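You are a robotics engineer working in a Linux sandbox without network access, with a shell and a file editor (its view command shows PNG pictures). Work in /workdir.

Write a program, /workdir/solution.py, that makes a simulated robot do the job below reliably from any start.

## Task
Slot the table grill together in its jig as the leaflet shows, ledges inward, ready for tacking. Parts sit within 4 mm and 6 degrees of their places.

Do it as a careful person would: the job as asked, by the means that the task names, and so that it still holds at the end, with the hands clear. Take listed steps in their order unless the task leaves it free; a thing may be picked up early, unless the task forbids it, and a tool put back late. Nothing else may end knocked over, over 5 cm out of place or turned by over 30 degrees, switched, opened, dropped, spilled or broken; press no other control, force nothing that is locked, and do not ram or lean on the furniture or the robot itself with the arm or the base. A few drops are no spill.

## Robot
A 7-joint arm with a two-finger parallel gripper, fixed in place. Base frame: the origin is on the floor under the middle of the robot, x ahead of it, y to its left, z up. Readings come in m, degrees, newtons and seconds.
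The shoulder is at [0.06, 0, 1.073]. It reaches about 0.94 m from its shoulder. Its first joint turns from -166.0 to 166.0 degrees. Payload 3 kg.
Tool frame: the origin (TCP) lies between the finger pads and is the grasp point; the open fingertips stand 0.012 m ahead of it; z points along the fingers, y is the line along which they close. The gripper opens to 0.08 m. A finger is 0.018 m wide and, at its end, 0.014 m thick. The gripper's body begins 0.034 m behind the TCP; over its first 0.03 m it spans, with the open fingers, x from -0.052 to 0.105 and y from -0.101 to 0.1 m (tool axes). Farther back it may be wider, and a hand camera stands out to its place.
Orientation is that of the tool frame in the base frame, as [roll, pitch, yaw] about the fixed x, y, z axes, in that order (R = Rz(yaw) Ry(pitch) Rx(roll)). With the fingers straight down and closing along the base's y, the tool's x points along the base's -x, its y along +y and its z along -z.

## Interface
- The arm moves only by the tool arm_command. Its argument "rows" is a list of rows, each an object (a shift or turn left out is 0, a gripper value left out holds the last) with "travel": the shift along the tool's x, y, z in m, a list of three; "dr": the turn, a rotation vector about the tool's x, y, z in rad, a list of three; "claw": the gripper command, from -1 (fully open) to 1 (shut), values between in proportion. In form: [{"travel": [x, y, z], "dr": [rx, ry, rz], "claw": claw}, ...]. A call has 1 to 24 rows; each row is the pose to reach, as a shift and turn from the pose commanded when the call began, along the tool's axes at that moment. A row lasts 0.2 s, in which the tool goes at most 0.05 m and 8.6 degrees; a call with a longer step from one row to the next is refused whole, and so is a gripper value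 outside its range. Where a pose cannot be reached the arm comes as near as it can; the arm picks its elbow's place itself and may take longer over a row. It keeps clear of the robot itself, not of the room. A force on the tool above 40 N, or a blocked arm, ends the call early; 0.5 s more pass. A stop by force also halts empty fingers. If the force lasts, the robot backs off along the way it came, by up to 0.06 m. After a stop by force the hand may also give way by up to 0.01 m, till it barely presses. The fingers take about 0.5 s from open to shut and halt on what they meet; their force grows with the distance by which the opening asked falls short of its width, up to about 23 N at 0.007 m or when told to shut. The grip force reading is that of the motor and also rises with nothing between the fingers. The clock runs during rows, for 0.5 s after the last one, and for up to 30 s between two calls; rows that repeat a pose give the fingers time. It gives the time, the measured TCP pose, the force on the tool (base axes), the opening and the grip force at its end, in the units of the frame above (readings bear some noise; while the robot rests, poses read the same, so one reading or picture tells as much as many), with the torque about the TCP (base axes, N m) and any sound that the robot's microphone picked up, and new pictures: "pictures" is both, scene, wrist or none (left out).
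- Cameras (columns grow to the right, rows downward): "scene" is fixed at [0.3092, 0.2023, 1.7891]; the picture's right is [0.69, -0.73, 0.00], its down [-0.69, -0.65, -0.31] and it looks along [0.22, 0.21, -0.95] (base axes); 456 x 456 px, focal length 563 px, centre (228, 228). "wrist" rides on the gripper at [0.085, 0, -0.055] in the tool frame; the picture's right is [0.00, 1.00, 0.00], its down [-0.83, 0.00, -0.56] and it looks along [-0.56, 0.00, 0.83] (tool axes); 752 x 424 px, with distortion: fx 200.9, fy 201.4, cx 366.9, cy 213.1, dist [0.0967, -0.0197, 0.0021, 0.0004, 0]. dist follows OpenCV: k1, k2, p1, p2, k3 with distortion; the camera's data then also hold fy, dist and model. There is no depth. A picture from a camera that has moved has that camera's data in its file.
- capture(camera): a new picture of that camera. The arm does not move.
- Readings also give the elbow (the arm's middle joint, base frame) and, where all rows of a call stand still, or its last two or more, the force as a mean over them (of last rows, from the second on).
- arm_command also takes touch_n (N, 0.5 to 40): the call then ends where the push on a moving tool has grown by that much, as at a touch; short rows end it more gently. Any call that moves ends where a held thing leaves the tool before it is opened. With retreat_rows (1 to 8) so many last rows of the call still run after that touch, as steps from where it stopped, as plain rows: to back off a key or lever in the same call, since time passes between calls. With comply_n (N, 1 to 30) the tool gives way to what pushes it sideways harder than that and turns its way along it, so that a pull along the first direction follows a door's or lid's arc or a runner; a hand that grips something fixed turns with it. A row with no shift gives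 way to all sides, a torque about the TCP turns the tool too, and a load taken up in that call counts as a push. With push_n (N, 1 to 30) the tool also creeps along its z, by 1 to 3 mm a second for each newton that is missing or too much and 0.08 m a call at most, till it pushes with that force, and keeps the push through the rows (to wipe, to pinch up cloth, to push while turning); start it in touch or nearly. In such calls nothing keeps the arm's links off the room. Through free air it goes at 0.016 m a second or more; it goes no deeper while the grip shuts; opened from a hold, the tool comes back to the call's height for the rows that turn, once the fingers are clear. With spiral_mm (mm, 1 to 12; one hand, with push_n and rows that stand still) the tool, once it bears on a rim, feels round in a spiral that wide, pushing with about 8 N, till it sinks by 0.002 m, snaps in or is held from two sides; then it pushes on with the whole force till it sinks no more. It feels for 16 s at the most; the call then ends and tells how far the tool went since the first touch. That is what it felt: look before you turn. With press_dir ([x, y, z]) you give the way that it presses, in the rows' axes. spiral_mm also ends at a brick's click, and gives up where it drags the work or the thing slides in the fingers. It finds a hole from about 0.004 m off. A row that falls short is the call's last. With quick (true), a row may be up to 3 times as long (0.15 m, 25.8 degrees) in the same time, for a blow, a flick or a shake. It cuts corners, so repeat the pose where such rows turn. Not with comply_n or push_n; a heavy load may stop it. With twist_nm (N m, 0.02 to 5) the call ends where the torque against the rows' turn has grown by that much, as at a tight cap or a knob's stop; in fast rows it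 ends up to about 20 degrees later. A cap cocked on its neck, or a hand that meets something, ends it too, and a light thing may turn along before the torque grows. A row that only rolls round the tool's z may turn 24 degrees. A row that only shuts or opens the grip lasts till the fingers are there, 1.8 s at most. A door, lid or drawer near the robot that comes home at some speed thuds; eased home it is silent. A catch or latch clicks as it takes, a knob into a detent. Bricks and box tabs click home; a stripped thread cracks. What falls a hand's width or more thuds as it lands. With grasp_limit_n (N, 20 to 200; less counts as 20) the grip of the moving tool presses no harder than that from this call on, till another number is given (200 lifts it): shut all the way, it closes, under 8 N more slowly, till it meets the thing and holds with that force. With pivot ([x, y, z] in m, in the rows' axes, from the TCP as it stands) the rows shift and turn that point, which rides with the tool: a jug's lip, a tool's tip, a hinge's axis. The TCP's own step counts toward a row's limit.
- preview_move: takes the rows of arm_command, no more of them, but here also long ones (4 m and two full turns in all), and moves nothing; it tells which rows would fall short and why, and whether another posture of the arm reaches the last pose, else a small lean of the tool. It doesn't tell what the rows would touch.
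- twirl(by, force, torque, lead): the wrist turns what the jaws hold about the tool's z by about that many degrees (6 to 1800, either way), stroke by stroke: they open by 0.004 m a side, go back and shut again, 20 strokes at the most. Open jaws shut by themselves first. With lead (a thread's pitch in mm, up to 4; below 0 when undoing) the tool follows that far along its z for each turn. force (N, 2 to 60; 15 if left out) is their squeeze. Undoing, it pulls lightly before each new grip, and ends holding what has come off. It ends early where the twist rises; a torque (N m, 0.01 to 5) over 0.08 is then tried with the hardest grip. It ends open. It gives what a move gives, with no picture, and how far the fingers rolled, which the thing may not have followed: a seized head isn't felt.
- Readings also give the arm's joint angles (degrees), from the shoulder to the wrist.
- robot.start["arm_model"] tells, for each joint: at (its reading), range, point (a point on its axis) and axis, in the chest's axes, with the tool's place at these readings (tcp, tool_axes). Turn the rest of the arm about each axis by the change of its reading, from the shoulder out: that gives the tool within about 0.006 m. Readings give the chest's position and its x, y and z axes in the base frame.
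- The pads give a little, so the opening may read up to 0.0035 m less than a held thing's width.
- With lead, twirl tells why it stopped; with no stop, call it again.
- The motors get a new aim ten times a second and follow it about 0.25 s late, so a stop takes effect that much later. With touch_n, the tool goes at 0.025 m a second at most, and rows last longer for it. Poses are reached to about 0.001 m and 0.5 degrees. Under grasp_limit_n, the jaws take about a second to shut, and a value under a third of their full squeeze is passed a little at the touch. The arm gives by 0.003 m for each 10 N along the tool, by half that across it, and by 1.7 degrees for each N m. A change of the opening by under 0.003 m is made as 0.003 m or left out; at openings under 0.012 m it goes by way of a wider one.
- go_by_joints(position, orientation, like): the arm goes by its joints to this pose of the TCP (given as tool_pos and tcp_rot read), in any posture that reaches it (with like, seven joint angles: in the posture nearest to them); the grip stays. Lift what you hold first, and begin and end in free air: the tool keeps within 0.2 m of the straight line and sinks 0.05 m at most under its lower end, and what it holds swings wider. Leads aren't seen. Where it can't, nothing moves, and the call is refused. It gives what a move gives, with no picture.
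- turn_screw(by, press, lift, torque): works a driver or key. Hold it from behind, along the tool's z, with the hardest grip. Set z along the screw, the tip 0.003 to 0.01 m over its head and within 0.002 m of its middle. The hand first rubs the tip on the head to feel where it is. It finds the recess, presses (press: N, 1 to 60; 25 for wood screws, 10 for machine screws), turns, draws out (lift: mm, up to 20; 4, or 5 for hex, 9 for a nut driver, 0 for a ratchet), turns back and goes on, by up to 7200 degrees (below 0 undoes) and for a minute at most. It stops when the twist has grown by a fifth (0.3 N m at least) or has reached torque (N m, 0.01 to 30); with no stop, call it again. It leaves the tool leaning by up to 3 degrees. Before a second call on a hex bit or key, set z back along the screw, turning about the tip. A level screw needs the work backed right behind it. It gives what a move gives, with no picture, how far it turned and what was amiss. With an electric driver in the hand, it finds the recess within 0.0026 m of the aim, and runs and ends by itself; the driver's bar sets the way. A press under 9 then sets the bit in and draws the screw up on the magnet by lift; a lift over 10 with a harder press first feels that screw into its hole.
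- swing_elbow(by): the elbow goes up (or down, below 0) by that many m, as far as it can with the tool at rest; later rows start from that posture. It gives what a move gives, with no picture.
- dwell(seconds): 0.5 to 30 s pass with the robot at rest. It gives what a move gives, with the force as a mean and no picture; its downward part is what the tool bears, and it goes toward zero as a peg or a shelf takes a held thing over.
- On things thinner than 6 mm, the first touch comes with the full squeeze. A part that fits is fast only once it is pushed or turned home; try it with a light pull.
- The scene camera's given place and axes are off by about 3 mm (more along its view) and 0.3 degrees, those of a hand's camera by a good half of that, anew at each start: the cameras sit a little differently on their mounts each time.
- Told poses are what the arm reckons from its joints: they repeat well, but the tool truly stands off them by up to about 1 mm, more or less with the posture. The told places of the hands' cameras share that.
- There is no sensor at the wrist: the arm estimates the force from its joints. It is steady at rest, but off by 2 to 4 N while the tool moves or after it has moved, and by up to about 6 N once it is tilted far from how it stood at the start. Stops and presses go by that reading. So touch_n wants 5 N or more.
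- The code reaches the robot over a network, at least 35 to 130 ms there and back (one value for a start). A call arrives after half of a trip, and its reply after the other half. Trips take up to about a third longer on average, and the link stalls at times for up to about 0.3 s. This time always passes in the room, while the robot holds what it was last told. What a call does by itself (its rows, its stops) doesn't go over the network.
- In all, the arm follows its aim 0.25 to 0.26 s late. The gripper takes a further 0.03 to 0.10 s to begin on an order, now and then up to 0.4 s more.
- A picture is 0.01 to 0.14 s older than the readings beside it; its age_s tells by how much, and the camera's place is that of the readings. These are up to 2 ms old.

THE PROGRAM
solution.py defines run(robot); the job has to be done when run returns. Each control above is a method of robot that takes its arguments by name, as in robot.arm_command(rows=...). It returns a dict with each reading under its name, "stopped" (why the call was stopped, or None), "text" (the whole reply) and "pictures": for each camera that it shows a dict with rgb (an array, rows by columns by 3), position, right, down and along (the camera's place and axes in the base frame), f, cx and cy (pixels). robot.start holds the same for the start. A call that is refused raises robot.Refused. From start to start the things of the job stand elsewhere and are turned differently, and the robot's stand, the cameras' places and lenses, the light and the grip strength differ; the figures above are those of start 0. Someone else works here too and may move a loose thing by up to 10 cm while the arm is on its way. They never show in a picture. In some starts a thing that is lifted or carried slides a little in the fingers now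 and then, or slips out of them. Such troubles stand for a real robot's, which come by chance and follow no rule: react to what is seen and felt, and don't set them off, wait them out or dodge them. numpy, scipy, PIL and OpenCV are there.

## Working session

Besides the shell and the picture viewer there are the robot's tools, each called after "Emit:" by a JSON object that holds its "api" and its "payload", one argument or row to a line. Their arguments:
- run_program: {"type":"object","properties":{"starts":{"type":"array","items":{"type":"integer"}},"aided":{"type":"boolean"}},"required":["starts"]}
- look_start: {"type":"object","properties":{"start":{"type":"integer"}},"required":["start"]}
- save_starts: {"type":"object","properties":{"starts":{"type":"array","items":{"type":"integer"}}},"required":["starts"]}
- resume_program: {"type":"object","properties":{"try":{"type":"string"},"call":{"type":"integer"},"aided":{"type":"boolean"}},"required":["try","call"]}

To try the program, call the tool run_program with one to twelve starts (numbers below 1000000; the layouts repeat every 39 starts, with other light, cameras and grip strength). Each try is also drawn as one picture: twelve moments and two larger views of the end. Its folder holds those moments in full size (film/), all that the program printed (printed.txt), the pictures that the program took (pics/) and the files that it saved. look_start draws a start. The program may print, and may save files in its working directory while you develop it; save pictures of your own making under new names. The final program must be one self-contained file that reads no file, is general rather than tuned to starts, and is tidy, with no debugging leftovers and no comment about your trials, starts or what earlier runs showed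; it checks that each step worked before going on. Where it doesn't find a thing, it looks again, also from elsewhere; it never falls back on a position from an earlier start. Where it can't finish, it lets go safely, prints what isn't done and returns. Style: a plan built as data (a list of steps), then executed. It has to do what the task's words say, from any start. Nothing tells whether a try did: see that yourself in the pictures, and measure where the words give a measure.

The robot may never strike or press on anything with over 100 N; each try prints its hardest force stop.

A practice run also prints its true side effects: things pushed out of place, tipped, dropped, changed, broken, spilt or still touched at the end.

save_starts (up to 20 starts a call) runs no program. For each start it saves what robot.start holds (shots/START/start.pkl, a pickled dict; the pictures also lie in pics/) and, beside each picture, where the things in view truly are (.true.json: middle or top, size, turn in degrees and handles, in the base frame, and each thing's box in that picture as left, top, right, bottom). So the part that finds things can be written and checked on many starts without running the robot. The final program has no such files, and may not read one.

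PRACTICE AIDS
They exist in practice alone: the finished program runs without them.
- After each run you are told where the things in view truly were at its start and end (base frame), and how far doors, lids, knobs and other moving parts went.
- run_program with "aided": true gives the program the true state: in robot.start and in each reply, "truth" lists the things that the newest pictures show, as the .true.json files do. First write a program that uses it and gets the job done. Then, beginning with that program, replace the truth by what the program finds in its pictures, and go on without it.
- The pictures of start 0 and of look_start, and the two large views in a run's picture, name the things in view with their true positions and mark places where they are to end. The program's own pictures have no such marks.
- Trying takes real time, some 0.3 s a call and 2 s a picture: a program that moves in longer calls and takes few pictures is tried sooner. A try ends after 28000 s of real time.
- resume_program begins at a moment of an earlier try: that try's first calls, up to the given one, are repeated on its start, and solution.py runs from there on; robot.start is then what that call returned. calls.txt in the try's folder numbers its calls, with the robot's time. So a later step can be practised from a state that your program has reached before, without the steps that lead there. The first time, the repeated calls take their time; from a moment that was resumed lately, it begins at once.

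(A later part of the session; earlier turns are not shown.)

```bash
cd /workdir; cat src/40_arm.py; cat dev/sub.py; cat dev/build.sh; cat dev/S.sh; cat dev/t_log.py
```

```text
# ---------------------------------------------------------------- the arm

SHOULDER = np.array([60., 0, 1073])
NEAREST, FARTHEST = 218, 708
UPPER_ARM, FOREARM, FOREARM_RADIUS, ELBOW_CRANK = 327, 393, 68, 12


class Slipped(Trouble):
    """The held part has left the fingers."""


class Bumped(Trouble):
    """The hand has met something where the way seemed free."""


class Wound(Trouble):
    """The arm falls short, as when a joint has run into its stop."""


def lean_and_yaw(T):
    """A base frame tool pose as its lean from the vertical and its yaw within the last joint's range."""
    axis = np.cross([0, 0, -1.], T[:3, 2])
    lean = unit(axis) * np.arctan2(norm(axis), -T[2, 2])
    upright = Rotation.from_rotvec(-lean).as_matrix() @ (T @ DOWN)[:3, :3]
    bearing = heading(T[:3, 3] - SHOULDER)
    return lean, bearing + (heading(upright[:, 0]) - bearing + 135) % 360 - 135


class Arm:
    """The robot, moved and read in the frame of the bench; holding is the width between its pads, or 0."""

    def __init__(self, robot):
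        self.robot, self.reading = robot, robot.start
        self.frame, self.mount = np.eye(4), MOUNT
        self.aim, self.holding = self.told, 0

    @property
    def told(self):
        return pose(np.array(self.reading['tool_pos']) * 1000, *self.reading['tcp_rot'][::-1])

    @property
    def tool(self):
        return inv(self.frame) @ self.told

    @property
    def commanded(self):
        return inv(self.frame) @ self.aim

    @property
    def lag(self):
        return norm(offset(self.aim, self.told)[:3])

    @property
    def gap(self):
        return self.reading['finger_gap'] * 1000

    @property
    def shoulder(self):
        return apply(inv(self.frame), SHOULDER)

    def wrist(self, T):
        """Where the wrist's middle stands for this tool pose."""
        flange = T[:3, 3] - 207 * T[:3, 2] - self.shoulder
        return self.shoulder + flange - 88 * unit(flange - flange @ T[:3, 2] * T[:3, 2])

    def stretch(self, T):
        return norm(self.wrist(T) - self.shoulder)

    def forearm(self, T):
        """The middles of balls that enclose the wrist and the end of the forearm."""
        inward = unit(self.shoulder - self.wrist(T))
        across = unit(np.cross(inward, T[:3, 2]))
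        return self.wrist(T) + [a * inward + b * across for a in (0, 80) for b in (-80, 0, 80)]

    def bend(self, T):
        """The angle between forearm and hand, below 0 when bent backward; the arm moves and feels poorly near 0."""
        way = self.wrist(T) - self.shoulder
        inner = np.clip((norm(way) ** 2 + FOREARM ** 2 - UPPER_ARM ** 2) / (2 * FOREARM * norm(way)), -1, 1)
        drop = np.degrees(np.arccos(inner) - np.arcsin(unit(way)[2])) + ELBOW_CRANK
        ahead, aside, backward = T[:3, 2] @ pose(yaw=heading(way), pitch=drop)[:3, :3]
        return np.degrees(np.arccos(ahead)) * np.sign(0.35 * abs(aside) - backward)

    def reaches(self, T):
        roll = lean_and_yaw(self.frame @ T)[1] - heading((self.frame @ T)[:3, 3] - SHOULDER)
        return NEAREST < self.stretch(T) < FARTHEST and -112 < roll < 202 and self.bend(T) > -26

    def path(self, A, B, step=40):
        """The poses on the straight way from A to B, one for each row."""
        start, goal = self.frame @ A, self.frame @ B
        (lean, yaw), (end_lean, end_yaw) = lean_and_yaw(start), lean_and_yaw(goal)
        way = goal[:3, 3] - start[:3, 3]
        count = int(max(norm(way) / step, (abs(end_yaw - yaw) + np.degrees(norm(end_lean - lean))) / 7.5)) + 1
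        shares = np.cumsum(np.r_[0.4, np.ones(count), 0.4] if count > 2 else np.ones(count))
        return [inv(self.frame) @ nudge(np.r_[start[:3, 3] + k * way, np.degrees(lean + k * (end_lean - lean))])
                @ hand((0, 0, 0), yaw + k * (end_yaw - yaw)) for k in shares / shares[-1]]

    def call(self, control, **arguments):
        try:
            self.reading = control(**arguments)
        except self.robot.Refused as refusal:
            raise Trouble(f'a move was refused: {refusal}') from None

    def command(self, rows, **options):
        self.call(self.robot.arm_command, rows=rows, **options)

    def check_hold(self):
        if self.holding and (self.gap < self.holding / 2 or 'left the tool' in (self.reading['stopped'] or '')):
            self.holding = 0
            raise Slipped('the part slipped out of the fingers')

    def follow(self, path, gap=None, **options):
        """Send the rows of a path, with one gap for all or one for each; tells whether the robot stopped on the way."""
        grips = [{} if each is None else {'claw': 1 - float(each) / 40} for each in np.broadcast_to(gap, len(path))]
        for first in range(0, len(path), 24):
            steps = [offset(self.commanded, stop) for stop in path[first:first + 24]]
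            rows = [{'travel': (step[:3] / 1000).tolist(), 'dr': np.radians(step[3:]).tolist(), **grip}
                    for step, grip in zip(steps, grips[first:])]
            self.command(rows, **options)
            stopped = self.reading['stopped']
            self.aim = self.told if stopped else self.aim @ nudge(steps[-1])
            self.check_hold()
            if stopped or self.lag > 8:
                return bool(stopped)
        return False

    def go(self, path, gap=None):
        """Follow a path through free air."""
        for allowed in (2.5, 6):
            if self.follow(path, gap):
                raise Bumped(f'the arm was stopped ({self.reading["stopped"]})')
            if self.lag < allowed:
                return
            if norm(self.reading['wrist_force']) > 8:
                raise Bumped('the hand met something')
            if norm((self.tool - path[-1])[:3, 3]) > 15:
                break
            self.aim = self.told
            path = self.path(self.commanded, path[-1])
        self.aim = self.told
        raise Wound('the arm does not reach that far')

    def move(self, T, step=40, gap=None):
        self.go(self.path(self.commanded, T, step), gap)

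    def feel(self, T, step=3, touch=7):
        """Go slowly to T or till the hand meets something; tells whether it did."""
        return self.follow(self.path(self.commanded, T, step), touch_n=touch) or self.lag > 4

    def trim(self, T, point=(0, 0, 0)):
        """Correct the tool till a point of it stands as it would at T; gives the shift that takes."""
        for _ in range(3):
            miss = apply(T, point) - apply(self.tool, point)
            if norm(miss * (1, 1, 0.6)) < 0.75:
                break
            self.move(shifted(self.commanded, *np.clip(0.8 * miss, -3, 3)))
        return (self.commanded - T)[:3, 3]

    def raise_elbow(self):
        """Bring the elbow back up where it has wandered to one side."""
        elbow = np.array(self.reading['elbow']) * 1000 - SHOULDER
        wrist = apply(self.told, (0, 0, -207)) - SHOULDER
        if abs(elbow @ unit(np.cross(wrist, (0, 0, 1)))) > 90:
            self.call(self.robot.swing_elbow, by=0.3)
            self.check_hold()

    def unwind(self, T):
        """Go to T by the joints, into the usual posture."""
        goal = self.frame @ T
        roll, pitch, yaw = Rotation.from_matrix(goal[:3, :3]).as_euler('xyz', degrees=True).tolist()
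        bearing = float(heading(goal[:3, 3] - SHOULDER))
        self.call(self.robot.go_by_joints, position=(goal[:3, 3] / 1000).tolist(), orientation=[roll, pitch, yaw],
                  like=[bearing, -15, 0, 140, 0, 60, bearing - float(lean_and_yaw(goal)[1])])
        self.aim = self.told
        self.check_hold()

    def grip(self, gap):
        for _ in range(2):
            self.command([{'claw': 1 - gap / 40}] * 2)
            if not self.reading['stopped']:
                break
            self.aim = self.told

    def look(self):
        """A picture of the hand camera, with the arm at rest."""
        self.command([{}], pictures='wrist')
        self.check_hold()
        picture = self.reading['pictures']['wrist']
        tool = inv(self.frame) @ placed(self.told[:3, 3], camera_axes(picture) @ MOUNT[:3, :3].T)
        return View(picture, tool @ self.mount, tool, self.gap)

    def overview(self):
        picture = self.robot.capture(camera='scene')['pictures']['scene']
        return View(picture, inv(self.frame) @ placed(np.array(picture['position']) * 1000, camera_axes(picture)))


def sub(f,a,b):
    import glob
    f=glob.glob(f'/workdir/src/{f}*.py')[0]; s=open(f).read(); assert s.count(a)==1,(s.count(a),f,a); open(f,'w').write(s.replace(a,b))
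def between(f,a,b,new):
    import glob
    f=glob.glob(f'/workdir/src/{f}*.py')[0]; s=open(f).read(); assert s.count(a)==1,(s.count(a),a); i=s.index(a); j=s.index(b,i+1) if b else len(s); open(f,'w').write(s[:i]+new+s[j:])
#!/bin/bash
# build.sh [tail.py]: solution.py from src parts (+ optional development tail)
cd /workdir; cat src/*.py > dev/prog.py
cat dev/prog.py $1 > solution.py
python -m py_compile solution.py && wc -l solution.py
#!/bin/bash
# S.sh run pattern lines: short log
awk "/$2/&&!f{f=1} f" /workdir/runs/$1/log.txt | grep -v '  \. \|feel_to\|line_up\| -> True  $\|> None  cpu\| release$\| hover \| check \| locate [A-Z]\| take \| lower \| look [0-9]\|^          \| elbow \|take_stock\|check_grill\| survey$\|plan_push \|^ *[0-9.]* c[0-9]* *\(fit\|take\|put\|clear_jig\) !!\|OK $\| fit [A-Z]\|: touch\| lay_aside$\|_plate ' | sed 's/<bound.*//; s/stopped in row/r/; s/, [A-Z]*([^)]*)s[0-9.]*\]$/]/; s/^ *//; s/  */ /g; s/\.[0-9]\([ )]\)/\1/g; s/Trouble //; s/-0 /0 /g; s/ c[0-9]* / /' | cut -c1-150 | head -${3:-40}


# ======== development tail
import pickle,time,functools,traceback
np.set_printoptions(suppress=True,precision=1,linewidth=190)
LOG=[]; VIEWS=[]; STACK=[]; STATE={}
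def pack(v):
    return dict(png=cv2.imencode('.png',v.rgb)[1],camera=v.camera,tool=v.tool,gap=v.gap,pic=dict(f=v.focal[0],fy=v.focal[1],cx=v.centre[0],cy=v.centre[1],dist=v.distortion))
SHAPES=dict(JIG=JIG,END=END,SIDE=SIDE,CHARCOAL=CHARCOAL,ROD=ROD,HANDLE=HANDLE,ROD_RACK=ROD_RACK,PLATE_RACK=PLATE_RACK)
def sname(sh): return next(k for k,v in SHAPES.items() if v is sh)
def fp(T): return '('+' '.join(f'{v:.1f}' for v in T[:3,3])+' | '+' '.join(f'{v:.1f}' for v in Rotation.from_matrix(T[:3,:3]).as_euler('ZYX',degrees=True))+')'
def ft(T): return 'tool'+fp(T@DOWN)
def fmt(a):
    if isinstance(a,Thing): return f'{sname(a.shape)}{fp(a.pose)}s{a.score:.2f}'
    if isinstance(a,Grasp): return f'G{fp(a.pose@DOWN)} o{a.opening:.0f} w{a.width} a{a.askew} c{a.cost:.1f}'
    if isinstance(a,np.ndarray) and a.shape==(4,4): return fp(a)
    if isinstance(a,(list,tuple)): return '['+', '.join(fmt(x) for x in a)+']'
    if isinstance(a,View): return f'v{getattr(a,"n","?")}'
    if isinstance(a,(float,np.floating)): return f'{a:.2f}'
    if isinstance(a,Room): return 'room'
    return str(a)
def log(*a):
    job=STATE.get('job'); LOG.append(f"{job.arm.reading['t'] if job else 0:6.1f} c{STATE.get('calls',0):<4d}"+' '*len(STACK)+' '.join(str(x) for x in a))
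def things_of(job):
    f=lambda L:[(sname(t.shape),t.pose.copy(),t.score) for t in L]
    return dict(fixtures=f(job.fixtures),loose=f(job.loose),fitted=[(job.places.index(p),t.pose.copy()) for p,t in job.fitted.items()],held=f([job.held]) if job.held else None)
def wrap(cls,name,enter=True,after=None):
    if not hasattr(cls,name): return
    old=getattr(cls,name)
    @functools.wraps(old)
    def new(self,*a,**k):
        if enter: log(name,*map(fmt,a),*(f'{x}={fmt(y)}' for x,y in k.items()))
        STACK.append(name); t0=time.process_time()
        try: r=old(self,*a,**k)
        except Exception as e:
            STACK.pop(); log(name,'!!',type(e).__name__,e); raise
        STACK.pop(); dt=time.process_time()-t0
        if r is not None or after or dt>3: log(name,*([] if enter else map(fmt,a)),'->',fmt(r),after(self,*a) if after else '',f'cpu {dt:.0f}' if dt>3 else '')
        return r
    setattr(cls,name,new)
_init=Job.__init__
def init(self,*a,**k): _init(self,*a,**k); STATE['job']=self
Job.__init__=init
_look=Arm.look
def look(self,*a,**k):
    v=_look(self,*a,**k); v.n=len(VIEWS); job=STATE['job']
    VIEWS.append(dict(pack(v),stack=list(STACK),t=self.reading['t'],truth=self.reading.get('truth'),frame=self.frame.copy(),mount=self.mount.copy(),clutter=job.clutter,first_clutter=job.first_clutter,lost=[(sname(t.shape),t.pose) for t in job.lost],**things_of(job)))
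    log('look',v.n,ft(v.tool),f'gap {v.gap:.1f}'); return v
Arm.look=look
_cmd=Arm.command
def cmd(self,rows,**o):
    _cmd(self,rows,**o); STATE['calls']=STATE.get('calls',0)+1; r=self.reading
    if r['stopped'] or 'sound' in r['text'] or 'heard' in r['text']: log('   STOP',(r['stopped'] or '').replace('the force on the tool changed by as much as was asked','touch').split(';')[0],ft(self.tool),'F',r['wrist_force'],f'gap {self.gap:.1f}',[l for l in r['text'].split('\n') if 'sound' in l or 'heard' in l])
    elif STATE.get('verbose',1) and not o.get('pictures'): log('   .',len(rows),ft(self.tool),'F',r['wrist_force'],f"gap {self.gap:.1f} {r['grasp_force']}N J",[int(j) for j in r['joint angles']])
Arm.command=cmd
for n in 'measure_jig survey clear_jig fit take pick put hover lay_aside recover lower mesh_side_plate release check locate feel_to line_up check_grill withdraw push dip_charcoal_plate plan_push set_down unwind'.split(): wrap(Job,n)
wrap(Job,'take_stock',False,lambda j,v:'\n'+'\n'.join('              '+fmt(t) for t in j.things))
def true_held(j):
    C={'grill rod':(ROD,(0,0,0)),'grill handle':(HANDLE,(24.5,0,12)),'charcoal plate':(CHARCOAL,(0,0,14)),'end plate':(END,(0,6,52.5)),'side plate':(SIDE,(0,0,32.5))}
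    for t in j.arm.reading.get('truth') or []:
        if t['name'] in C and C[t['name']][0] is j.held.shape:
            e=apply(inv(j.arm.told),np.array(t['centre'])*1000)-apply(j.held.pose,C[t['name']][1])
            if norm(e)<30: return f"true-seen {e} tilt {t['tilt']}"
    return ''
wrap(Job,'read_grip',False,lambda j,*a:fmt(j.held)+' '+true_held(j))
wrap(Job,'inspect',False,lambda j,p,*a:"OK" if p in j.fitted else "NO")
wrap(Job,'plan_grasp',False) if 0 else None
_strays=strays
def strays(views,shape,*a):
    r=_strays(views,shape,*a); log('strays',sname(shape),a[0],fmt(sorted(r,key=lambda t:-t.score)[:3])); return r
_re=Arm.raise_elbow
def re_(self):
    r=self.reading; _re(self)
    if r is not self.reading: STATE['calls']+=1; log('elbow',r['joint angles'],'->',self.reading['joint angles'],self.reading['stopped'],ft(self.tool),'lag',round(self.lag,1))
Arm.raise_elbow=re_
for st in PLAN:
    if hasattr(Job,st.action.__name__): st.action=getattr(Job,st.action.__name__)
_run=run
def run(robot):
    t0=time.process_time()
    try: _run(robot)
    except SystemExit: pass
    except Exception: print(traceback.format_exc()[-700:])
    job=STATE['job']; print('time',job.arm.reading['t'],'cpu',round(time.process_time()-t0),'views',len(VIEWS),'calls',STATE.get('calls'))
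    open('log.txt','w').write('\n'.join(LOG))
    pickle.dump(dict(views=VIEWS,frame=job.arm.frame,mount=job.arm.mount,clutter=job.clutter,bench=job.bench),open('views.pkl','wb'))
```

```bash
cd /workdir; cat src/20_views.py
```

```text
# ---------------------------------------------------------------- pictures

MOUNT = pose((85, 0, -55.3), pitch=-34.21) @ pose(yaw=90)
CLEAR_ROWS = 398


def camera_axes(picture):
    return Rotation.from_matrix(np.array([picture[k] for k in ('right', 'down', 'along')]).T).as_matrix()


def hidden(points, eye, mesh):
    """Which points lie behind a face of the mesh."""
    rays, corners = points - eye, mesh - eye
    walls = np.cross(corners, np.roll(corners, -1, 1))
    volume = np.sum(walls[:, 0] * corners[:, 2], 1)
    a, b, c = (rays @ (walls[:, k] * np.sign(volume)[:, None]).T for k in range(3))
    nearer = (a + b + c) * (1 - 0.6 / norm(rays, axis=1))[:, None] > abs(volume) + 1e-9
    return ((a >= 0) & (b >= 0) & (c >= 0) & nearer).any(1)


class View:
    """A picture with its camera's pose, and the fingers that stand in it."""

    def __init__(self, picture, camera, tool=None, gap=80):
        self.rgb, self.camera, self.tool, self.gap = picture['rgb'], camera, tool, gap
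        self.focal = np.array([picture['f'], picture.get('fy', picture['f'])])
        self.centre = np.array([picture['cx'], picture['cy']])
        self.distortion = np.array(picture.get('dist', np.zeros(5)), float)

    @property
    def eye(self):
        return self.camera[:3, 3]

    @cached_property
    def colour(self):
        return self.rgb.astype(np.float32)

    @cached_property
    def rays(self):
        """The direction of each pixel, in the camera's axes."""
        matrix = np.array([[self.focal[0], 0, self.centre[0]], [0, self.focal[1], self.centre[1]], [0, 0, 1]])
        pixels = np.indices(self.rgb.shape[:2], np.float32)[::-1].reshape(2, -1).T
        flat = cv2.undistortPoints(pixels[:, None], matrix, self.distortion).reshape(*self.rgb.shape[:2], 2)
        return np.insert(flat, 2, 1, 2)

    @cached_property
    def tint(self):
        """Each pixel's colour as a multiple of that of the bench's wood."""
        pixels, inside = self.project(lattice(range(-240, 130, 6), range(-360, 340, 6))[:, :3])
        red, green, blue = samples = self.colour[tuple(np.round(pixels[inside]).astype(int).T[::-1])].T
        wooden = (red > 1.2 * blue) & (green > 0.7 * red) & (green > 1.08 * blue) & (red > 35)
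        wooden &= blue < 1.15 * red * np.percentile((blue / (red + 1))[wooden] if wooden.any() else 1, 30)
        return self.colour / np.median(samples.T[wooden] if wooden.any() else [(90, 70, 50)], 0).astype(np.float32)

    @cached_property
    def bare(self):
        """The pixels that show the bench's wood."""
        red, green, blue = cv2.GaussianBlur(self.tint, None, 0.7).transpose(2, 0, 1) + 0.05
        return ((blue < 1.2 * red) & (green > 0.92 * red)).astype(np.uint8)

    @cached_property
    def fingers(self):
        return Thing(draw_fingers(self.gap), self.tool)

    def project(self, points):
        """Pixels of points, and whether they are in the picture."""
        local = apply(inv(self.camera), points)
        depth = np.maximum(local[..., 2], 0.1)
        x, y = local[..., 0] / depth, local[..., 1] / depth
        k1, k2, p1, p2 = self.distortion[:4]
        r2 = np.minimum(x * x + y * y, 4)
        gain = 1 + k1 * r2 + k2 * r2 * r2
        bent = np.stack([x * gain + 2 * p1 * x * y + p2 * (r2 + 2 * x * x),
                         y * gain + 2 * p2 * x * y + p1 * (r2 + 2 * y * y)], -1)
        pixels = np.clip(bent * self.focal + self.centre, -4000, 4000)
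        inside = (depth > 10) & (r2 < 3) & (pixels > 5).all(-1)
        return pixels, inside & (pixels < (self.rgb.shape[1] - 6, CLEAR_ROWS)).all(-1)

    def ground(self, rows, columns, height):
        """Where the rays of pixels meet a level plane."""
        rays = self.rays[rows, columns] @ self.camera[:3, :3].T
        return self.eye + rays * ((height - self.eye[2]) / np.minimum(rays[:, 2:], -1e-3))

    def covered(self, things):
        """The pixels that the fingers or these things fill."""
        mask = np.zeros(self.rgb.shape[:2], np.uint8)
        for thing in (self.fingers, *things):
            corners, inside = self.project(thing.mesh)
            for face in np.round(corners[inside.any(1)]).astype(np.int32):
                cv2.fillConvexPoly(mask, face, 1)
        return cv2.dilate(mask, np.ones((5, 5)))

    def outline(self, thing, others=(), spacing=4):
        """Points and directions along the edges of a thing that this view shows."""
        lines = apply(thing.pose, thing.shape.lines(apply(inv(thing.pose), self.eye)))
        length = norm(np.diff(self.project(lines)[0], axis=1)[:, 0], axis=1)
        counts = np.where(length > 1.2, np.clip(np.round(length / spacing), 1, 80), 0).astype(int)
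        lines = np.repeat(lines, counts, 0)
        along = np.concatenate([(np.arange(n) + 0.5) / max(n, 1) for n in counts])[:, None]
        points = lines[:, 0] + along * (lines[:, 1] - lines[:, 0])
        seen = self.project(points)[1]
        for blocker in (thing, self.fingers, *others):
            seen[seen] = ~hidden(points[seen], self.eye, blocker.mesh)
        return points[seen], unit(lines[seen, 1] - lines[seen, 0])

    def match(self, points, directions, reach):
        """For edge points: the way to the picture's edge, its weight, and the pixels per mm moved."""
        pixels = self.project(points)[0]
        along = unit(self.project(points + 0.1 * directions)[0] - pixels)
        across = along[:, ::-1] * (-1, 1)
        slope = np.sum((self.project(points[:, None] + 0.01 * np.eye(3))[0] - pixels[:, None])
                       * across[:, None], -1) / 0.01
        steps = span(np.ceil(reach) + 2, 0.5)
        line = pixels[:, None] + steps[:, None] * across[:, None]
        profile = sum(cv2.remap(self.colour, (line + k * along[:, None]).astype(np.float32), None, cv2.INTER_CUBIC)
                      for k in (-1, 0, 1)) / 3
        change = norm(profile[:, 2:] - profile[:, :-2], axis=2) * 4.6 / np.sqrt(profile.mean((1, 2)) + 10)[:, None]
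        before, here, after = change[:, :-2], change[:, 1:-1], change[:, 2:]
        strength = np.where((here >= before) & (here > after) & (here > 4), here, 0)
        way = steps[2:-2] + 0.25 * (before - after) / np.minimum(before - 2 * here + after, -1e-6) * (strength > 0)
        best = np.argmax(np.minimum(strength, 40) * np.exp(-0.5 * (way / (0.6 * reach)) ** 2), 1)[:, None]
        way, strength = np.take_along_axis(way, best, 1)[:, 0], np.take_along_axis(strength, best, 1)[:, 0]
        weight = np.minimum(strength / 12, 1) * (abs(way) < reach) / (1 + (way / (0.4 * reach)) ** 2)
        return way, weight, slope

    @cached_property
    def edges(self):
        """For eight directions, how clearly an edge runs that way near each pixel."""
        smooth = cv2.GaussianBlur(16 * np.sqrt(self.colour + 8), None, 0.7)
        dx, dy = cv2.Sobel(smooth, -1, 1, 0) / 4, cv2.Sobel(smooth, -1, 0, 1) / 4
        maps = []
        for turn in np.arange(8) * np.pi / 8:
            across = norm(dy * np.cos(turn) - dx * np.sin(turn), axis=2)
            along = norm(dx * np.cos(turn) + dy * np.sin(turn), axis=2)
            clear = np.clip((across - 1.5 * along - 3) / 25, 0, 1).astype(np.float32)
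            maps.append(cv2.GaussianBlur(clear, None, 1.1).astype(np.float16))
        return np.array(maps)


def screw(points, slope, T):
    """Pixels per mm and per degree that the frame T moves, carrying the points."""
    return np.c_[slope @ T[:3, :3], np.radians(np.cross(points - T[:3, 3], slope) @ T[:3, :3])]


def refine(views, thing, spread, others=(), reaches=(4, 3, 2, 1.5)):
    """Fit a thing's edges to the views; spread says how far each of its six freedoms may be off."""
    stiffness = 1 / np.square(spread, dtype=float)
    T, weights = thing.pose, []
    for reach in reaches:
        normal, pull, weights = np.diag(stiffness), -stiffness * offset(thing.pose, T), [np.zeros(10)]
        for view in views:
            points, directions = view.outline(Thing(thing.shape, T), others)
            if len(points):
                way, weight, slope = view.match(points, directions, reach)
                rows = screw(points, slope, T)
                normal, pull = normal + rows.T @ (rows * weight[:, None]), pull + rows.T @ (weight * way)
                weights.append(weight)
        T = T @ nudge(np.linalg.solve(normal, pull))
    return Thing(thing.shape, T, np.concatenate(weights).mean())


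def search(views, thing, steps, others=(), keep=2, pivot=(0, 0, 0)):
    """The few distinct steps about a pivot in the thing that lay its edges best on those of the views."""
    turns = Rotation.from_rotvec(np.radians(steps[:, 3:])).as_matrix().transpose(0, 2, 1)
    frame, total = thing.pose @ pose(pivot), np.zeros(len(steps))
    for view in views:
        points, directions = view.outline(thing, others)
        some = np.random.default_rng(0).permutation(len(points))[:160]
        local = apply(inv(frame), np.stack([points[some], points[some] + 0.1 * directions[some]]))
        for part in np.array_split(np.arange(len(steps)), len(steps) // 1000 + 1):
            pixels, inside = view.project(apply(frame, local[:, None] @ turns[part] + steps[part, None, :3]))
            run = pixels[1] - pixels[0]
            way = np.round(np.arctan2(run[..., 1], run[..., 0]) * 8 / np.pi).astype(int) % 8
            at = np.round(pixels[0]).astype(int) * inside[0, ..., None]
            total[part] += np.sum(view.edges[way, at[..., 1], at[..., 0]] * inside[0], 1, dtype=float)
    grain = np.array([np.diff(np.unique(axis)).max(initial=0) for axis in steps.T])
    best = []
    for _ in range(keep):
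        step = steps[np.argmax(total)]
        best.append(Thing(thing.shape, frame @ nudge(step) @ inv(pose(pivot))))
        total[(abs(steps - step) <= 1.5 * grain).all(1)] = -1
    return best


def search_edge_on(view, thing, steps, pivot):
    """For a held part that shows edge-on: the step that lays its corners best on the marks along it."""
    points, directions = view.outline(thing, spacing=2)
    marks = apply(inv(thing.pose), points[abs(directions @ thing.pose[:3, 1]) > 0.95])
    marks = marks[abs(marks[:, 1]) < 1.6] * (1, 0, 1)
    marks = marks[np.unique(np.round(marks), axis=0, return_index=True)[1]]
    light = cv2.GaussianBlur(np.log(view.colour + 15), None, 0.7)
    change = cv2.GaussianBlur(np.sqrt(norm(cv2.Sobel(light, -1, 0, 1), axis=2)), None, 0.6, sigmaY=1.2) - 0.45
    turns = Rotation.from_rotvec(np.radians(steps[:, 3:])).as_matrix().transpose(0, 2, 1)
    pixels, inside = view.project(apply(thing.pose, (marks - pivot) @ turns + pivot + steps[:, None, :3]))
    at = np.round(pixels).astype(int) * inside[..., None]
    scores = np.sum(change[at[..., 1], at[..., 0]] * inside, 1) / max(len(marks), 2)
    return steps[np.argmax(scores - abs(steps) @ (0.008, 0, 0.001, 0, 0.008, 0))]


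def best_fit(views, guesses, spread, others=(), **options):
    return max((refine(views, guess, spread, others, **options) for guess in guesses), key=lambda t: t.score)


def calibrate(views, jig):
    """The jig's pose and the hand camera's pose on the tool that agree with all views."""
    stiffness = 1 / np.square(np.r_[50, 50, 20, 0.02, 0.02, 10, 3, 3, 3, 0.3, 0.3, 0.3, [0.35] * 3 * len(views)])
    state = np.zeros(len(stiffness))
    for reach in (7, 6, 5, 4, 3, 2, 1.5, 1.5):
        normal, pull, scores = np.diag(stiffness), -stiffness * state, []
        T = jig @ nudge(state[:6])
        for i, view in enumerate(views):
            own = slice(12 + 3 * i, 15 + 3 * i)
            view.camera = shifted(view.tool, *state[own]) @ MOUNT @ nudge(state[6:12])
            points, directions = view.outline(Thing(JIG, T))
            if not len(points):
                raise Trouble('the jig is not in view')
            way, weight, slope = view.match(points, directions, reach)
            rows = np.zeros((len(way), len(state)))
            rows[:, :6], rows[:, 6:12] = screw(points, slope, T), -screw(points, slope, view.camera)
            rows[:, own] = -slope
            normal, pull = normal + rows.T @ (rows * weight[:, None]), pull + rows.T @ (weight * way)
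            scores.append(weight.mean())
        state += np.linalg.solve(normal, pull)
    return Thing(JIG, jig @ nudge(state[:6]), np.median(scores)), MOUNT @ nudge(state[6:12])
```

```bash
cd /workdir; cat src/30_find.py
```

```text
# ---------------------------------------------------------------- finding things

BENCH_HEIGHT = 740


def guess_jig(view):
    """The jig's rough pose in the base frame from its four yellow blocks, or None."""
    red, green, blue = cv2.GaussianBlur(view.rgb.astype(np.float32), None, 0.8).transpose(2, 0, 1) + 4
    yellow = (green > 1.9 * blue) & (green > 0.6 * red) & (green < 1.1 * red) & (green > 25)
    rows, columns = np.nonzero(yellow)
    if len(rows) < 50:
        return None
    points = view.ground(rows, columns, BENCH_HEIGHT + 18)[:, :2]
    cells = np.round(points[norm(points, axis=1) < 1000] / 3).astype(int) + 340
    plan = np.zeros((680, 680), np.uint8)
    plan[cells[:, 1], cells[:, 0]] = 1
    plan = cv2.morphologyEx(plan, cv2.MORPH_CLOSE, np.ones((5, 5)))
    stats, middles = cv2.connectedComponentsWithStats(plan)[2:]
    blocks = (middles[(stats[:, 4] > 35) & (stats[:, 4] < 300)] - 340) * 3
    corners = np.array(list(itertools.product((70, -70), (80, -80))), float)
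    best, least = None, 30
    for a, b in itertools.permutations(blocks, 2):
        T = pose(np.r_[(a + b) / 2, BENCH_HEIGHT], heading(a - b) - heading(corners[0]))
        misses = norm(apply(T, np.c_[corners, np.zeros(4)])[:, None, :2] - blocks, axis=2).min(1)
        if misses.sum() < least and T[:2, 0] @ T[:2, 3] > 0:
            best, least = T, misses.sum()
    return best


CELL = 1.5
GLINT_HEIGHT = 2.0
RACK_FLOOR = 6
LEAST_SCORE, SURE_SCORE = 0.17, 0.55
CARD_SLOPE, CARD_WIDTH = 2.8, 250
LOW_LEVELS = [(2, 0), (8, 22)]
ALL_LEVELS = LOW_LEVELS + [(36, 46), (50, 62), (85, 270)]
ON_BENCH = (8, 8, 0.3, 0.3, 0.3, 5)
STANDING = (8, 5, 1, 3, 1, 3)


def mean(layer, length, width=CELL, x=0, y=0):
    """Means over a box of this length and width that lies (x, y) off each cell."""
    odd = [2 * int(size / CELL / 2) + 1 for size in (width, length)]
    return np.roll(cv2.blur(layer, odd), (-round(x / CELL), -round(y / CELL)), (0, 1))


def bar(layer, length, width, full):
    """How well a light bar of this size along x stands out from both its sides, all along it."""
    smooth = mean(layer, 12)
    sides = [np.min([mean(smooth, CELL, y=side * (width / 2 + k)) for k in (1, 2.5, 4)], 0) for side in (1, -1)]
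    ridge = np.clip((mean(smooth, CELL, width / 2) - 1.3 * np.maximum(np.maximum(*sides), 0)) / full, -0.3, 1)
    thirds = [mean(ridge, length / 3, x=k * length / 3) for k in (-1, 0, 1)]
    return (np.mean(thirds, 0) + np.min(thirds, 0)) / 2


def steel(layer):
    return layer[..., 2] - layer[..., 0]


def redness(layer):
    return 1 - (layer[..., 1] + 0.05) / (layer[..., 0] + 0.05)


def depth_in(outline, points):
    """How far points lie inside a convex outline."""
    inward = unit(np.roll(outline, -1, 0) - outline)[:, ::-1] * (1, -1)
    inward *= np.sign(np.sum(inward * (outline.mean(0) - outline), 1))[:, None]
    return (points @ inward.T - np.sum(inward * outline, 1)).min(-1)


def footprint(points):
    return cv2.convexHull(np.float32(points[:, :2]))[:, 0]


def solidity(views, thing):
    """The share of a thing's surface at which no view shows bare wood."""
    points = thing.cloud[::11]
    through = np.zeros(len(points), bool)
    for view in views:
        pixels, inside = view.project(points)
        columns, rows = np.round(pixels[inside]).astype(int).T
        through[inside] |= cv2.erode(view.bare, np.ones((5, 5)))[rows, columns] > 0
    return 1 - through.mean()


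def trace_rod(views, T, others, slack=20):
    """Fit a rod by its light body, for its glints would mislead a fit by single edges."""
    along, across = span(99, 1.5), span(13, 0.5)
    body = abs(along) < 70
    masks = [view.covered([thing for thing in others if thing.shape in (ROD, HANDLE)]) for view in views]
    for reach in (5, 4, 3, 2):
        normal, pull = np.diag([1, 0.05, 0.05, 100, 0.05, 0.05]), np.zeros(6)
        profile, cover = np.zeros(len(along)), np.full(len(along), 1e-3)
        for view, mask in zip(views, masks):
            axis = apply(T, np.outer(along, (1, 0, 0)))
            side = unit(np.cross(T[:3, 0], T[:3, 3] - view.eye))
            pixels, inside = view.project(axis[:, None] + across[:, None] * side)
            pixels = pixels.astype(np.float32)
            inside = (inside & (cv2.remap(mask, pixels, None, cv2.INTER_NEAREST) == 0))[:, 10:-10].all(1)
            for plate in (thing for thing in others if thing.shape in (*PLATES, CHARCOAL)):
                inside &= ~hidden(axis + 6 * unit(view.eye - axis), view.eye, plate.mesh)
            tint = cv2.remap(view.tint, pixels, None, cv2.INTER_LINEAR)
            strip = np.sqrt(np.clip(steel(tint), 0.03, 0.8))
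            rise = np.roll(strip, -3, 1) - np.roll(strip, 3, 1)
            left, right = np.roll(rise, 10, 1), -np.roll(rise, -10, 1)
            sharpness = inside * (150 / norm(axis - view.eye, axis=1)) ** 2
            ridge = np.minimum(strip[:, 26] - strip[:, 10:17].min(1), strip[:, 26] - strip[:, 36:43].min(1))
            profile, cover = profile + sharpness * np.clip(ridge / 0.2, 0, 1), cover + sharpness
            for piece in np.array_split(np.flatnonzero(body), 7):
                if inside[piece].all():
                    match = np.sqrt(np.maximum(left[piece].mean(0), 0) * np.maximum(right[piece].mean(0), 0))
                    match = (match * (abs(across) <= reach)) ** 4
                    weight = min(match.max() ** 0.25 / 0.2, 1) * sharpness[piece].mean()
                    row = screw(axis[piece].mean(0)[None], side[None], T)[0]
                    normal += weight * np.outer(row, row)
                    pull += weight * row * (match @ across) / (match.sum() + 1e-12)
        step = np.linalg.solve(normal, pull)
        seen = profile / cover
        shifts = span(slack, 0.25)
        evidence = (seen - np.median(seen[body]) / 2) * (cover > 0.05)
        fits = np.clip((75 - abs(along - shifts[:, None])) / 3 + 0.5, 0, 1) @ evidence
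        step[0] = shifts[np.argmax(fits - 0.01 * abs(shifts))]
        T = T @ nudge(step)
    T = level_rod(shifted(T, z=-GLINT_HEIGHT * (len(views) > 1)))
    return Thing(ROD, level_rod(centre_rod(views, T, others, 16)), seen[body].mean())


def centre_rod(views, T, others, reach):
    """Put a rod right along its axis, by the first sharp break in its shading toward either end."""
    along, shifts, turn = np.arange(66 - reach, 80 + reach, 0.25), span(reach, 0.25), np.radians(span(45, 7.5))
    total = -0.005 * abs(shifts)
    for view, end in itertools.product(views, (1, -1)):
        facing = unit(apply(inv(T), view.eye) * (0, 1, 1))
        ring = 5 * (np.outer(np.cos(turn), facing) + np.outer(np.sin(turn), np.cross((1, 0, 0), facing)))
        points = apply(T, np.outer(end * along, (1, 0, 0))[:, None] + ring)
        pixels, inside = view.project(points)
        seen = inside.all(1) & ~np.any([hidden(points[:, 6], view.eye, thing.mesh) for thing in (view.fingers, *others)], 0)
        scale = max(norm(np.diff(view.project(apply(T, np.outer((74 * end, 75 * end), (1, 0, 0))))[0], axis=0)), 0.01)
        half = int(np.clip(round(3.6 / scale), 2, 12))
        seen = ndimage.minimum_filter1d(seen, 2 * half + 5)
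        strip = np.sqrt(cv2.remap(view.colour, pixels.astype(np.float32), None, cv2.INTER_LINEAR) + 5)
        strip = np.pad(ndimage.gaussian_filter1d(strip, half / 2, 0), ((half, half), (0, 0), (0, 0)), 'edge')
        step = norm(strip[2 * half:] - strip[:-2 * half], axis=2).mean(1) * seen
        step /= step + 1.3
        earlier = np.r_[np.full(2 * half, step[0]), np.maximum.accumulate(step)[:-2 * half]]
        evidence = np.where(seen, step - earlier - 0.15, np.minimum(0.2 - earlier, 0))
        if abs(unit(apply(inv(T), view.eye) - (75 * end, 0, 0))[0]) > 0.85:
            evidence = ndimage.maximum_filter1d(evidence, 57)
        total += min(scale, 2) * np.interp(74.4 + end * shifts, along, evidence)
    return T @ pose((shifts[np.argmax(total)], 0, 0))


def level_rod(T):
    """The same rod with its y axis level, and no lower than the bench."""
    T = pose(T[:3, 3], heading(T[:3, 0]), -np.degrees(np.arcsin(T[2, 0])))
    return shifted(T, z=max(0, 5 * T[2, 2] + 75 * abs(T[2, 0]) - T[2, 3]))


def nearest_views(views, point, count):
    return sorted((view for view in views if view.project(point)[1]), key=lambda view: norm(view.eye - point))[:count]


def upright(part):
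    return part.pose[2, 2] > 0.99


def apart(parts, things, bench):
    """Of these parts, the surest first, those that are well seen, rest on something and are in nothing else."""
    kept = []
    for part in sorted(parts, key=lambda part: -part.score):
        tree = cKDTree(np.vstack([thing.cloud for thing in (*things, *kept)]))
        gaps, gaps_lifted = (tree.query(part.cloud[::3] + (0, 0, lift))[0] for lift in (0, 2.5))
        twin = any(other.shape is part.shape and cKDTree(other.cloud).query(part.cloud[::9])[0].mean() < 5
                   for other in (*things, *kept))
        sunk = part.cloud[:, 2].min() < -4 or min(np.mean(gaps < 1.5), np.mean(gaps_lifted < 1.5)) > 0.2
        rests = (part.cloud[:, 2].min() < 30 or gaps.min() < 5) and depth_in(bench, part.middle[:2]) > -5
        least = 0.5 if part.shape is ROD else LEAST_SCORE if upright(part) else 0.42
        if part.score > least and rests and not twin and not sunk:
            kept.append(part)
    return kept


def slits(rack):
    """The poses of plates that stand in the rack."""
    return [rack.pose @ pose((0, y, RACK_FLOOR)) for y in SLITS]


class Map:
    """The bench as seen from above, put together from views for any height."""

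    def __init__(self, views, middle, half, known=(), see_through=FIXTURES):
        self.views, self.known, self.layers = views, known, {}
        self.cells = np.dstack(np.meshgrid(*(m + span(h, CELL) for m, h in zip(middle, half)), indexing='ij'))
        self.masks = [view.covered([thing for thing in known if thing.shape not in see_through]) for view in views]

    def samples(self, height):
        """For each view the pixels of the cells at this height, and how much the view counts there."""
        points = np.dstack([self.cells, np.full(self.cells.shape[:2], height)])
        for view, mask in zip(self.views, self.masks):
            pixels, inside = view.project(points)
            pixels = pixels.astype(np.float32)
            inside &= cv2.remap(mask, pixels, None, cv2.INTER_NEAREST) == 0
            sharpness = (200 * (view.eye[2] - height) / np.sum((points - view.eye) ** 2, 2)) ** 4
            yield view, pixels, (inside * sharpness).astype(np.float32)

    def layer(self, height):
        if height not in self.layers:
            total, weights = np.float32(1e-6), np.float32(1e-6)
            for view, pixels, weight in self.samples(height):
                total = total + cv2.remap(view.tint, pixels, None, cv2.INTER_LINEAR) * weight[..., None]
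                weights = weights + weight
            self.layers[height] = total / weights[..., None]
        return self.layers[height]

    def sightings(self, height):
        """The cells at this height through which some view sees bare wood, and those where one sees else."""
        bare = other = False
        for view, pixels, weight in self.samples(height):
            wood = cv2.remap(view.bare, pixels, None, cv2.INTER_NEAREST) > 0
            bare, other = bare | wood & (weight > 0.002), other | ~wood & (weight > 0.0002)
        return bare, other

    def bench(self):
        """The corners of the bench top, to which the jig is bolted square."""
        red, green, blue = self.layer(0).transpose(2, 0, 1)
        wood = (green > 0.55) & (green > 0.9 * red) & (blue < 1.2 * red)
        (near, far), (right, left) = (np.flatnonzero(count > count.max() / 4)[[0, -1]]
                                      for count in (wood.sum(1), wood.sum(0)))
        return self.cells[[near, near, far, far], [right, left, left, right]]

    def clutter(self, bench, levels):
        """Points on whatever else stands on the bench; levels pairs heights to look at with heights to assume."""
        filled, heights = depth_in(bench, self.cells) > 6, np.zeros(self.cells.shape[:2])
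        for rack in (thing for thing in self.known if thing.shape is PLATE_RACK):
            filled &= depth_in(footprint(rack.cloud), self.cells) < -20
        for level, top in levels:
            bare, other = self.sightings(level)
            filled &= ~bare & (other | (level > 20))
            cores = cv2.morphologyEx(filled.astype(np.uint8), cv2.MORPH_OPEN, np.ones((5, 5)))
            filled &= cv2.dilate(cores, np.ones((5, 5) if level < 20 else (1, 1))) > 0
            heights[filled] = top
        for outline in cv2.findContours(np.uint8(heights > 40), cv2.RETR_EXTERNAL, cv2.CHAIN_APPROX_SIMPLE)[0]:
            if CELL * np.ptp(outline[:, 0, 0]) > CARD_WIDTH:
                card = cv2.fillConvexPoly(np.zeros(heights.shape, np.uint8), cv2.convexHull(outline), 1) > 0
                heights[card] = CARD_SLOPE * CELL * np.cumsum(card, 0)[card] + 3
        points = [lifted(self.cells[::2, ::2][heights[::2, ::2] > 0], 'xy', 12)]
        for level in (4, 12, *range(21, 270, 8)):
            solid = (heights >= level).astype(np.uint8)
            rim = self.cells[solid > cv2.erode(solid, np.ones((3, 3)))]
            points.append(lifted(rim[::1 if level < 25 else 3], 'xy', level))
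        return np.vstack(points)

    def sweep(self, feature, respond, heights, turns, least, apart, most):
        """Poses at which respond(), tried at all these heights and turns, peaks above least."""
        shape = self.cells.shape[:2]
        size = int(np.hypot(*shape))
        best, found = np.zeros(shape, np.float32), np.zeros((*shape, 2))
        for height in heights:
            layer = feature(self.layer(height))
            for turn in turns:
                warp = cv2.getRotationMatrix2D((shape[1] / 2, shape[0] / 2), -turn, 1)
                warp[:, 2] += (size - shape[1]) / 2, (size - shape[0]) / 2
                response = cv2.warpAffine(respond(cv2.warpAffine(layer, warp, (size, size))), warp, shape[::-1],
                                          flags=cv2.INTER_LINEAR | cv2.WARP_INVERSE_MAP)
                found[response > best] = height, turn
                best = np.maximum(best, response)
        poses = []
        while best.max() > least and len(poses) < most:
            cell = np.unravel_index(np.argmax(best), shape)
            poses.append(pose(np.r_[self.cells[cell], found[cell][0]], found[cell][1]))
            best[(abs((self.cells - self.cells[cell]) @ poses[-1][:2, :2]) < apart).all(2)] = 0
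        return poses

    def nearest(self, T, count=5):
        return nearest_views(self.views, T[:3, 3], count)

    def settle(self, guesses, steps, spread):
        """The best fit around these guesses, marked down where bare wood shows through steel."""
        views = self.nearest(guesses[0].pose)
        guesses = [better for guess in guesses for better in search(views, guess, steps, self.known)]
        thing = best_fit(views, guesses, spread, self.known, reaches=(3, 2, 1.5))
        if thing.shape is not ROD_RACK:
            thing.score *= np.clip((solidity(views, thing) - 0.55) / 0.25, 0, 1)
        return thing

    def rods(self):
        rods = []
        for T in self.sweep(steel, lambda layer: bar(layer, 150, 10, 0.3), (5, 11, 17, 22), range(0, 180, 3),
                            0.22, (100, 9), 10):
            rod = trace_rod(self.nearest(T, 7), T, [*self.known, *rods])
            if rod.score > 0.5:
                rods.append(rod)
        return rods

    def handles(self):
        def feature(layer):
            return np.dstack([np.clip((redness(layer) - 0.1) / 0.12, 0, 1), np.clip(steel(layer) / 0.2, 0, 1)])

        def respond(layer):
            red, grey = layer[..., 0].copy(), layer[..., 1].copy()
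            ends = mean(red, 14, 10, 44, 46) + mean(red, 14, 10, 44, -46)
            return (mean(red, 16, 66, 44) - ends - mean(red, 6, 66, 25)) * (0.6 + 0.4 * mean(grey, 34, 26, 11))

        steps = lattice(span(6, 1.5), span(6, 1.5), rz=span(9, 3))
        poses = self.sweep(feature, respond, [14], range(0, 360, 6), 0.45, (110, 45), 4)
        return [self.settle([Thing(HANDLE, shifted(T, z=-14))], steps, ON_BENCH) for T in poses]

    def charcoal_plates(self):
        def respond(layer):
            rim = [mean(layer, 140, 6, y=side * 51) - mean(layer, 140, 6, y=side * 62) for side in (1, -1)]
            rim += [mean(layer, 6, 100, side * 71) - mean(layer, 6, 100, side * 82) for side in (1, -1)]
            return np.mean(rim, 0) * mean(layer, 130, 24)

        steps = lattice(span(4.5, 1.5), span(4.5, 1.5), rz=span(4, 1))
        poses = self.sweep(lambda layer: np.clip(steel(layer) / 0.2, 0, 1), respond, [3], range(0, 180, 4),
                           0.35, (90, 90), 2)
        return [self.settle([Thing(CHARCOAL, shifted(T, z=-3))], steps, ON_BENCH) for T in poses]

    def plate_racks(self):
        """The plate rack, found by the light top edge of a plate that stands in it."""
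        plates = []
        for shape in (END, SIDE):
            length, height = np.ptp(shape.cloud, axis=0)[[0, 2]]
            for T in self.sweep(steel, lambda layer: bar(layer, length, 3, 0.15), [RACK_FLOOR + height],
                                range(0, 180, 3), 0.15, (150, 15), 10):
                if solidity(self.nearest(T), Thing(shape, shifted(T, z=-height))) > 0.6:
                    plates.append(self.standing(shape, shifted(T, z=-height)))
        racks = []
        for plate in sorted(plates, key=lambda plate: -plate.score)[:1]:
            for slit in SLITS:
                guess = Thing(PLATE_RACK, pose(apply(plate.pose, (0, -slit, 0)) * (1, 1, 0), heading(plate.pose[:, 0])))
                guess.score = np.mean([max(self.standing(shape, T).score for shape in (END, SIDE)) for T in slits(guess)])
                racks.append(guess)
        return racks

    def standing(self, shape, T):
        steps = lattice(span(36, 1.5), span(3, 1.5), rz=span(1, 1))
        return self.settle([Thing(shape, T @ pose(yaw=turn)) for turn in (0, 180)[:1 + (shape is END)]], steps, STANDING)

    @cached_property
    def racked_plates(self):
        """For each slit of the rack the plate that fits there best."""
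        return [max((self.standing(shape, T) for shape in (END, SIDE)), key=lambda plate: plate.score)
                for rack in self.known if rack.shape is PLATE_RACK for T in slits(rack)]

    def rod_racks(self):
        def respond(layer):
            return np.minimum(*(mean(layer, 9, 175, x) - (mean(layer, 6, 175, x - 12) + mean(layer, 6, 175, x + 12)) / 2
                                for x in (55, -55)))

        steps = lattice(span(4.5, 1.5), span(15, 1.5), rz=span(2, 1))
        poses = self.sweep(lambda layer: np.clip(redness(layer) / 0.1, 0, 1), respond, [17], range(0, 180, 3),
                           0.2, (150, 150), 2)
        return [self.settle([Thing(ROD_RACK, shifted(T, z=-17))], steps, ON_BENCH) for T in poses]

    def find(self, shape):
        """The things of this shape that lie or stand as they are meant to, the surest first."""
        finders = {ROD: self.rods, HANDLE: self.handles, CHARCOAL: self.charcoal_plates, ROD_RACK: self.rod_racks,
                   PLATE_RACK: self.plate_racks}
        things = finders[shape]() if shape in finders else self.racked_plates
        return sorted((thing for thing in things if thing.shape is shape and thing.score > LEAST_SCORE),
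                      key=lambda thing: -thing.score)
```

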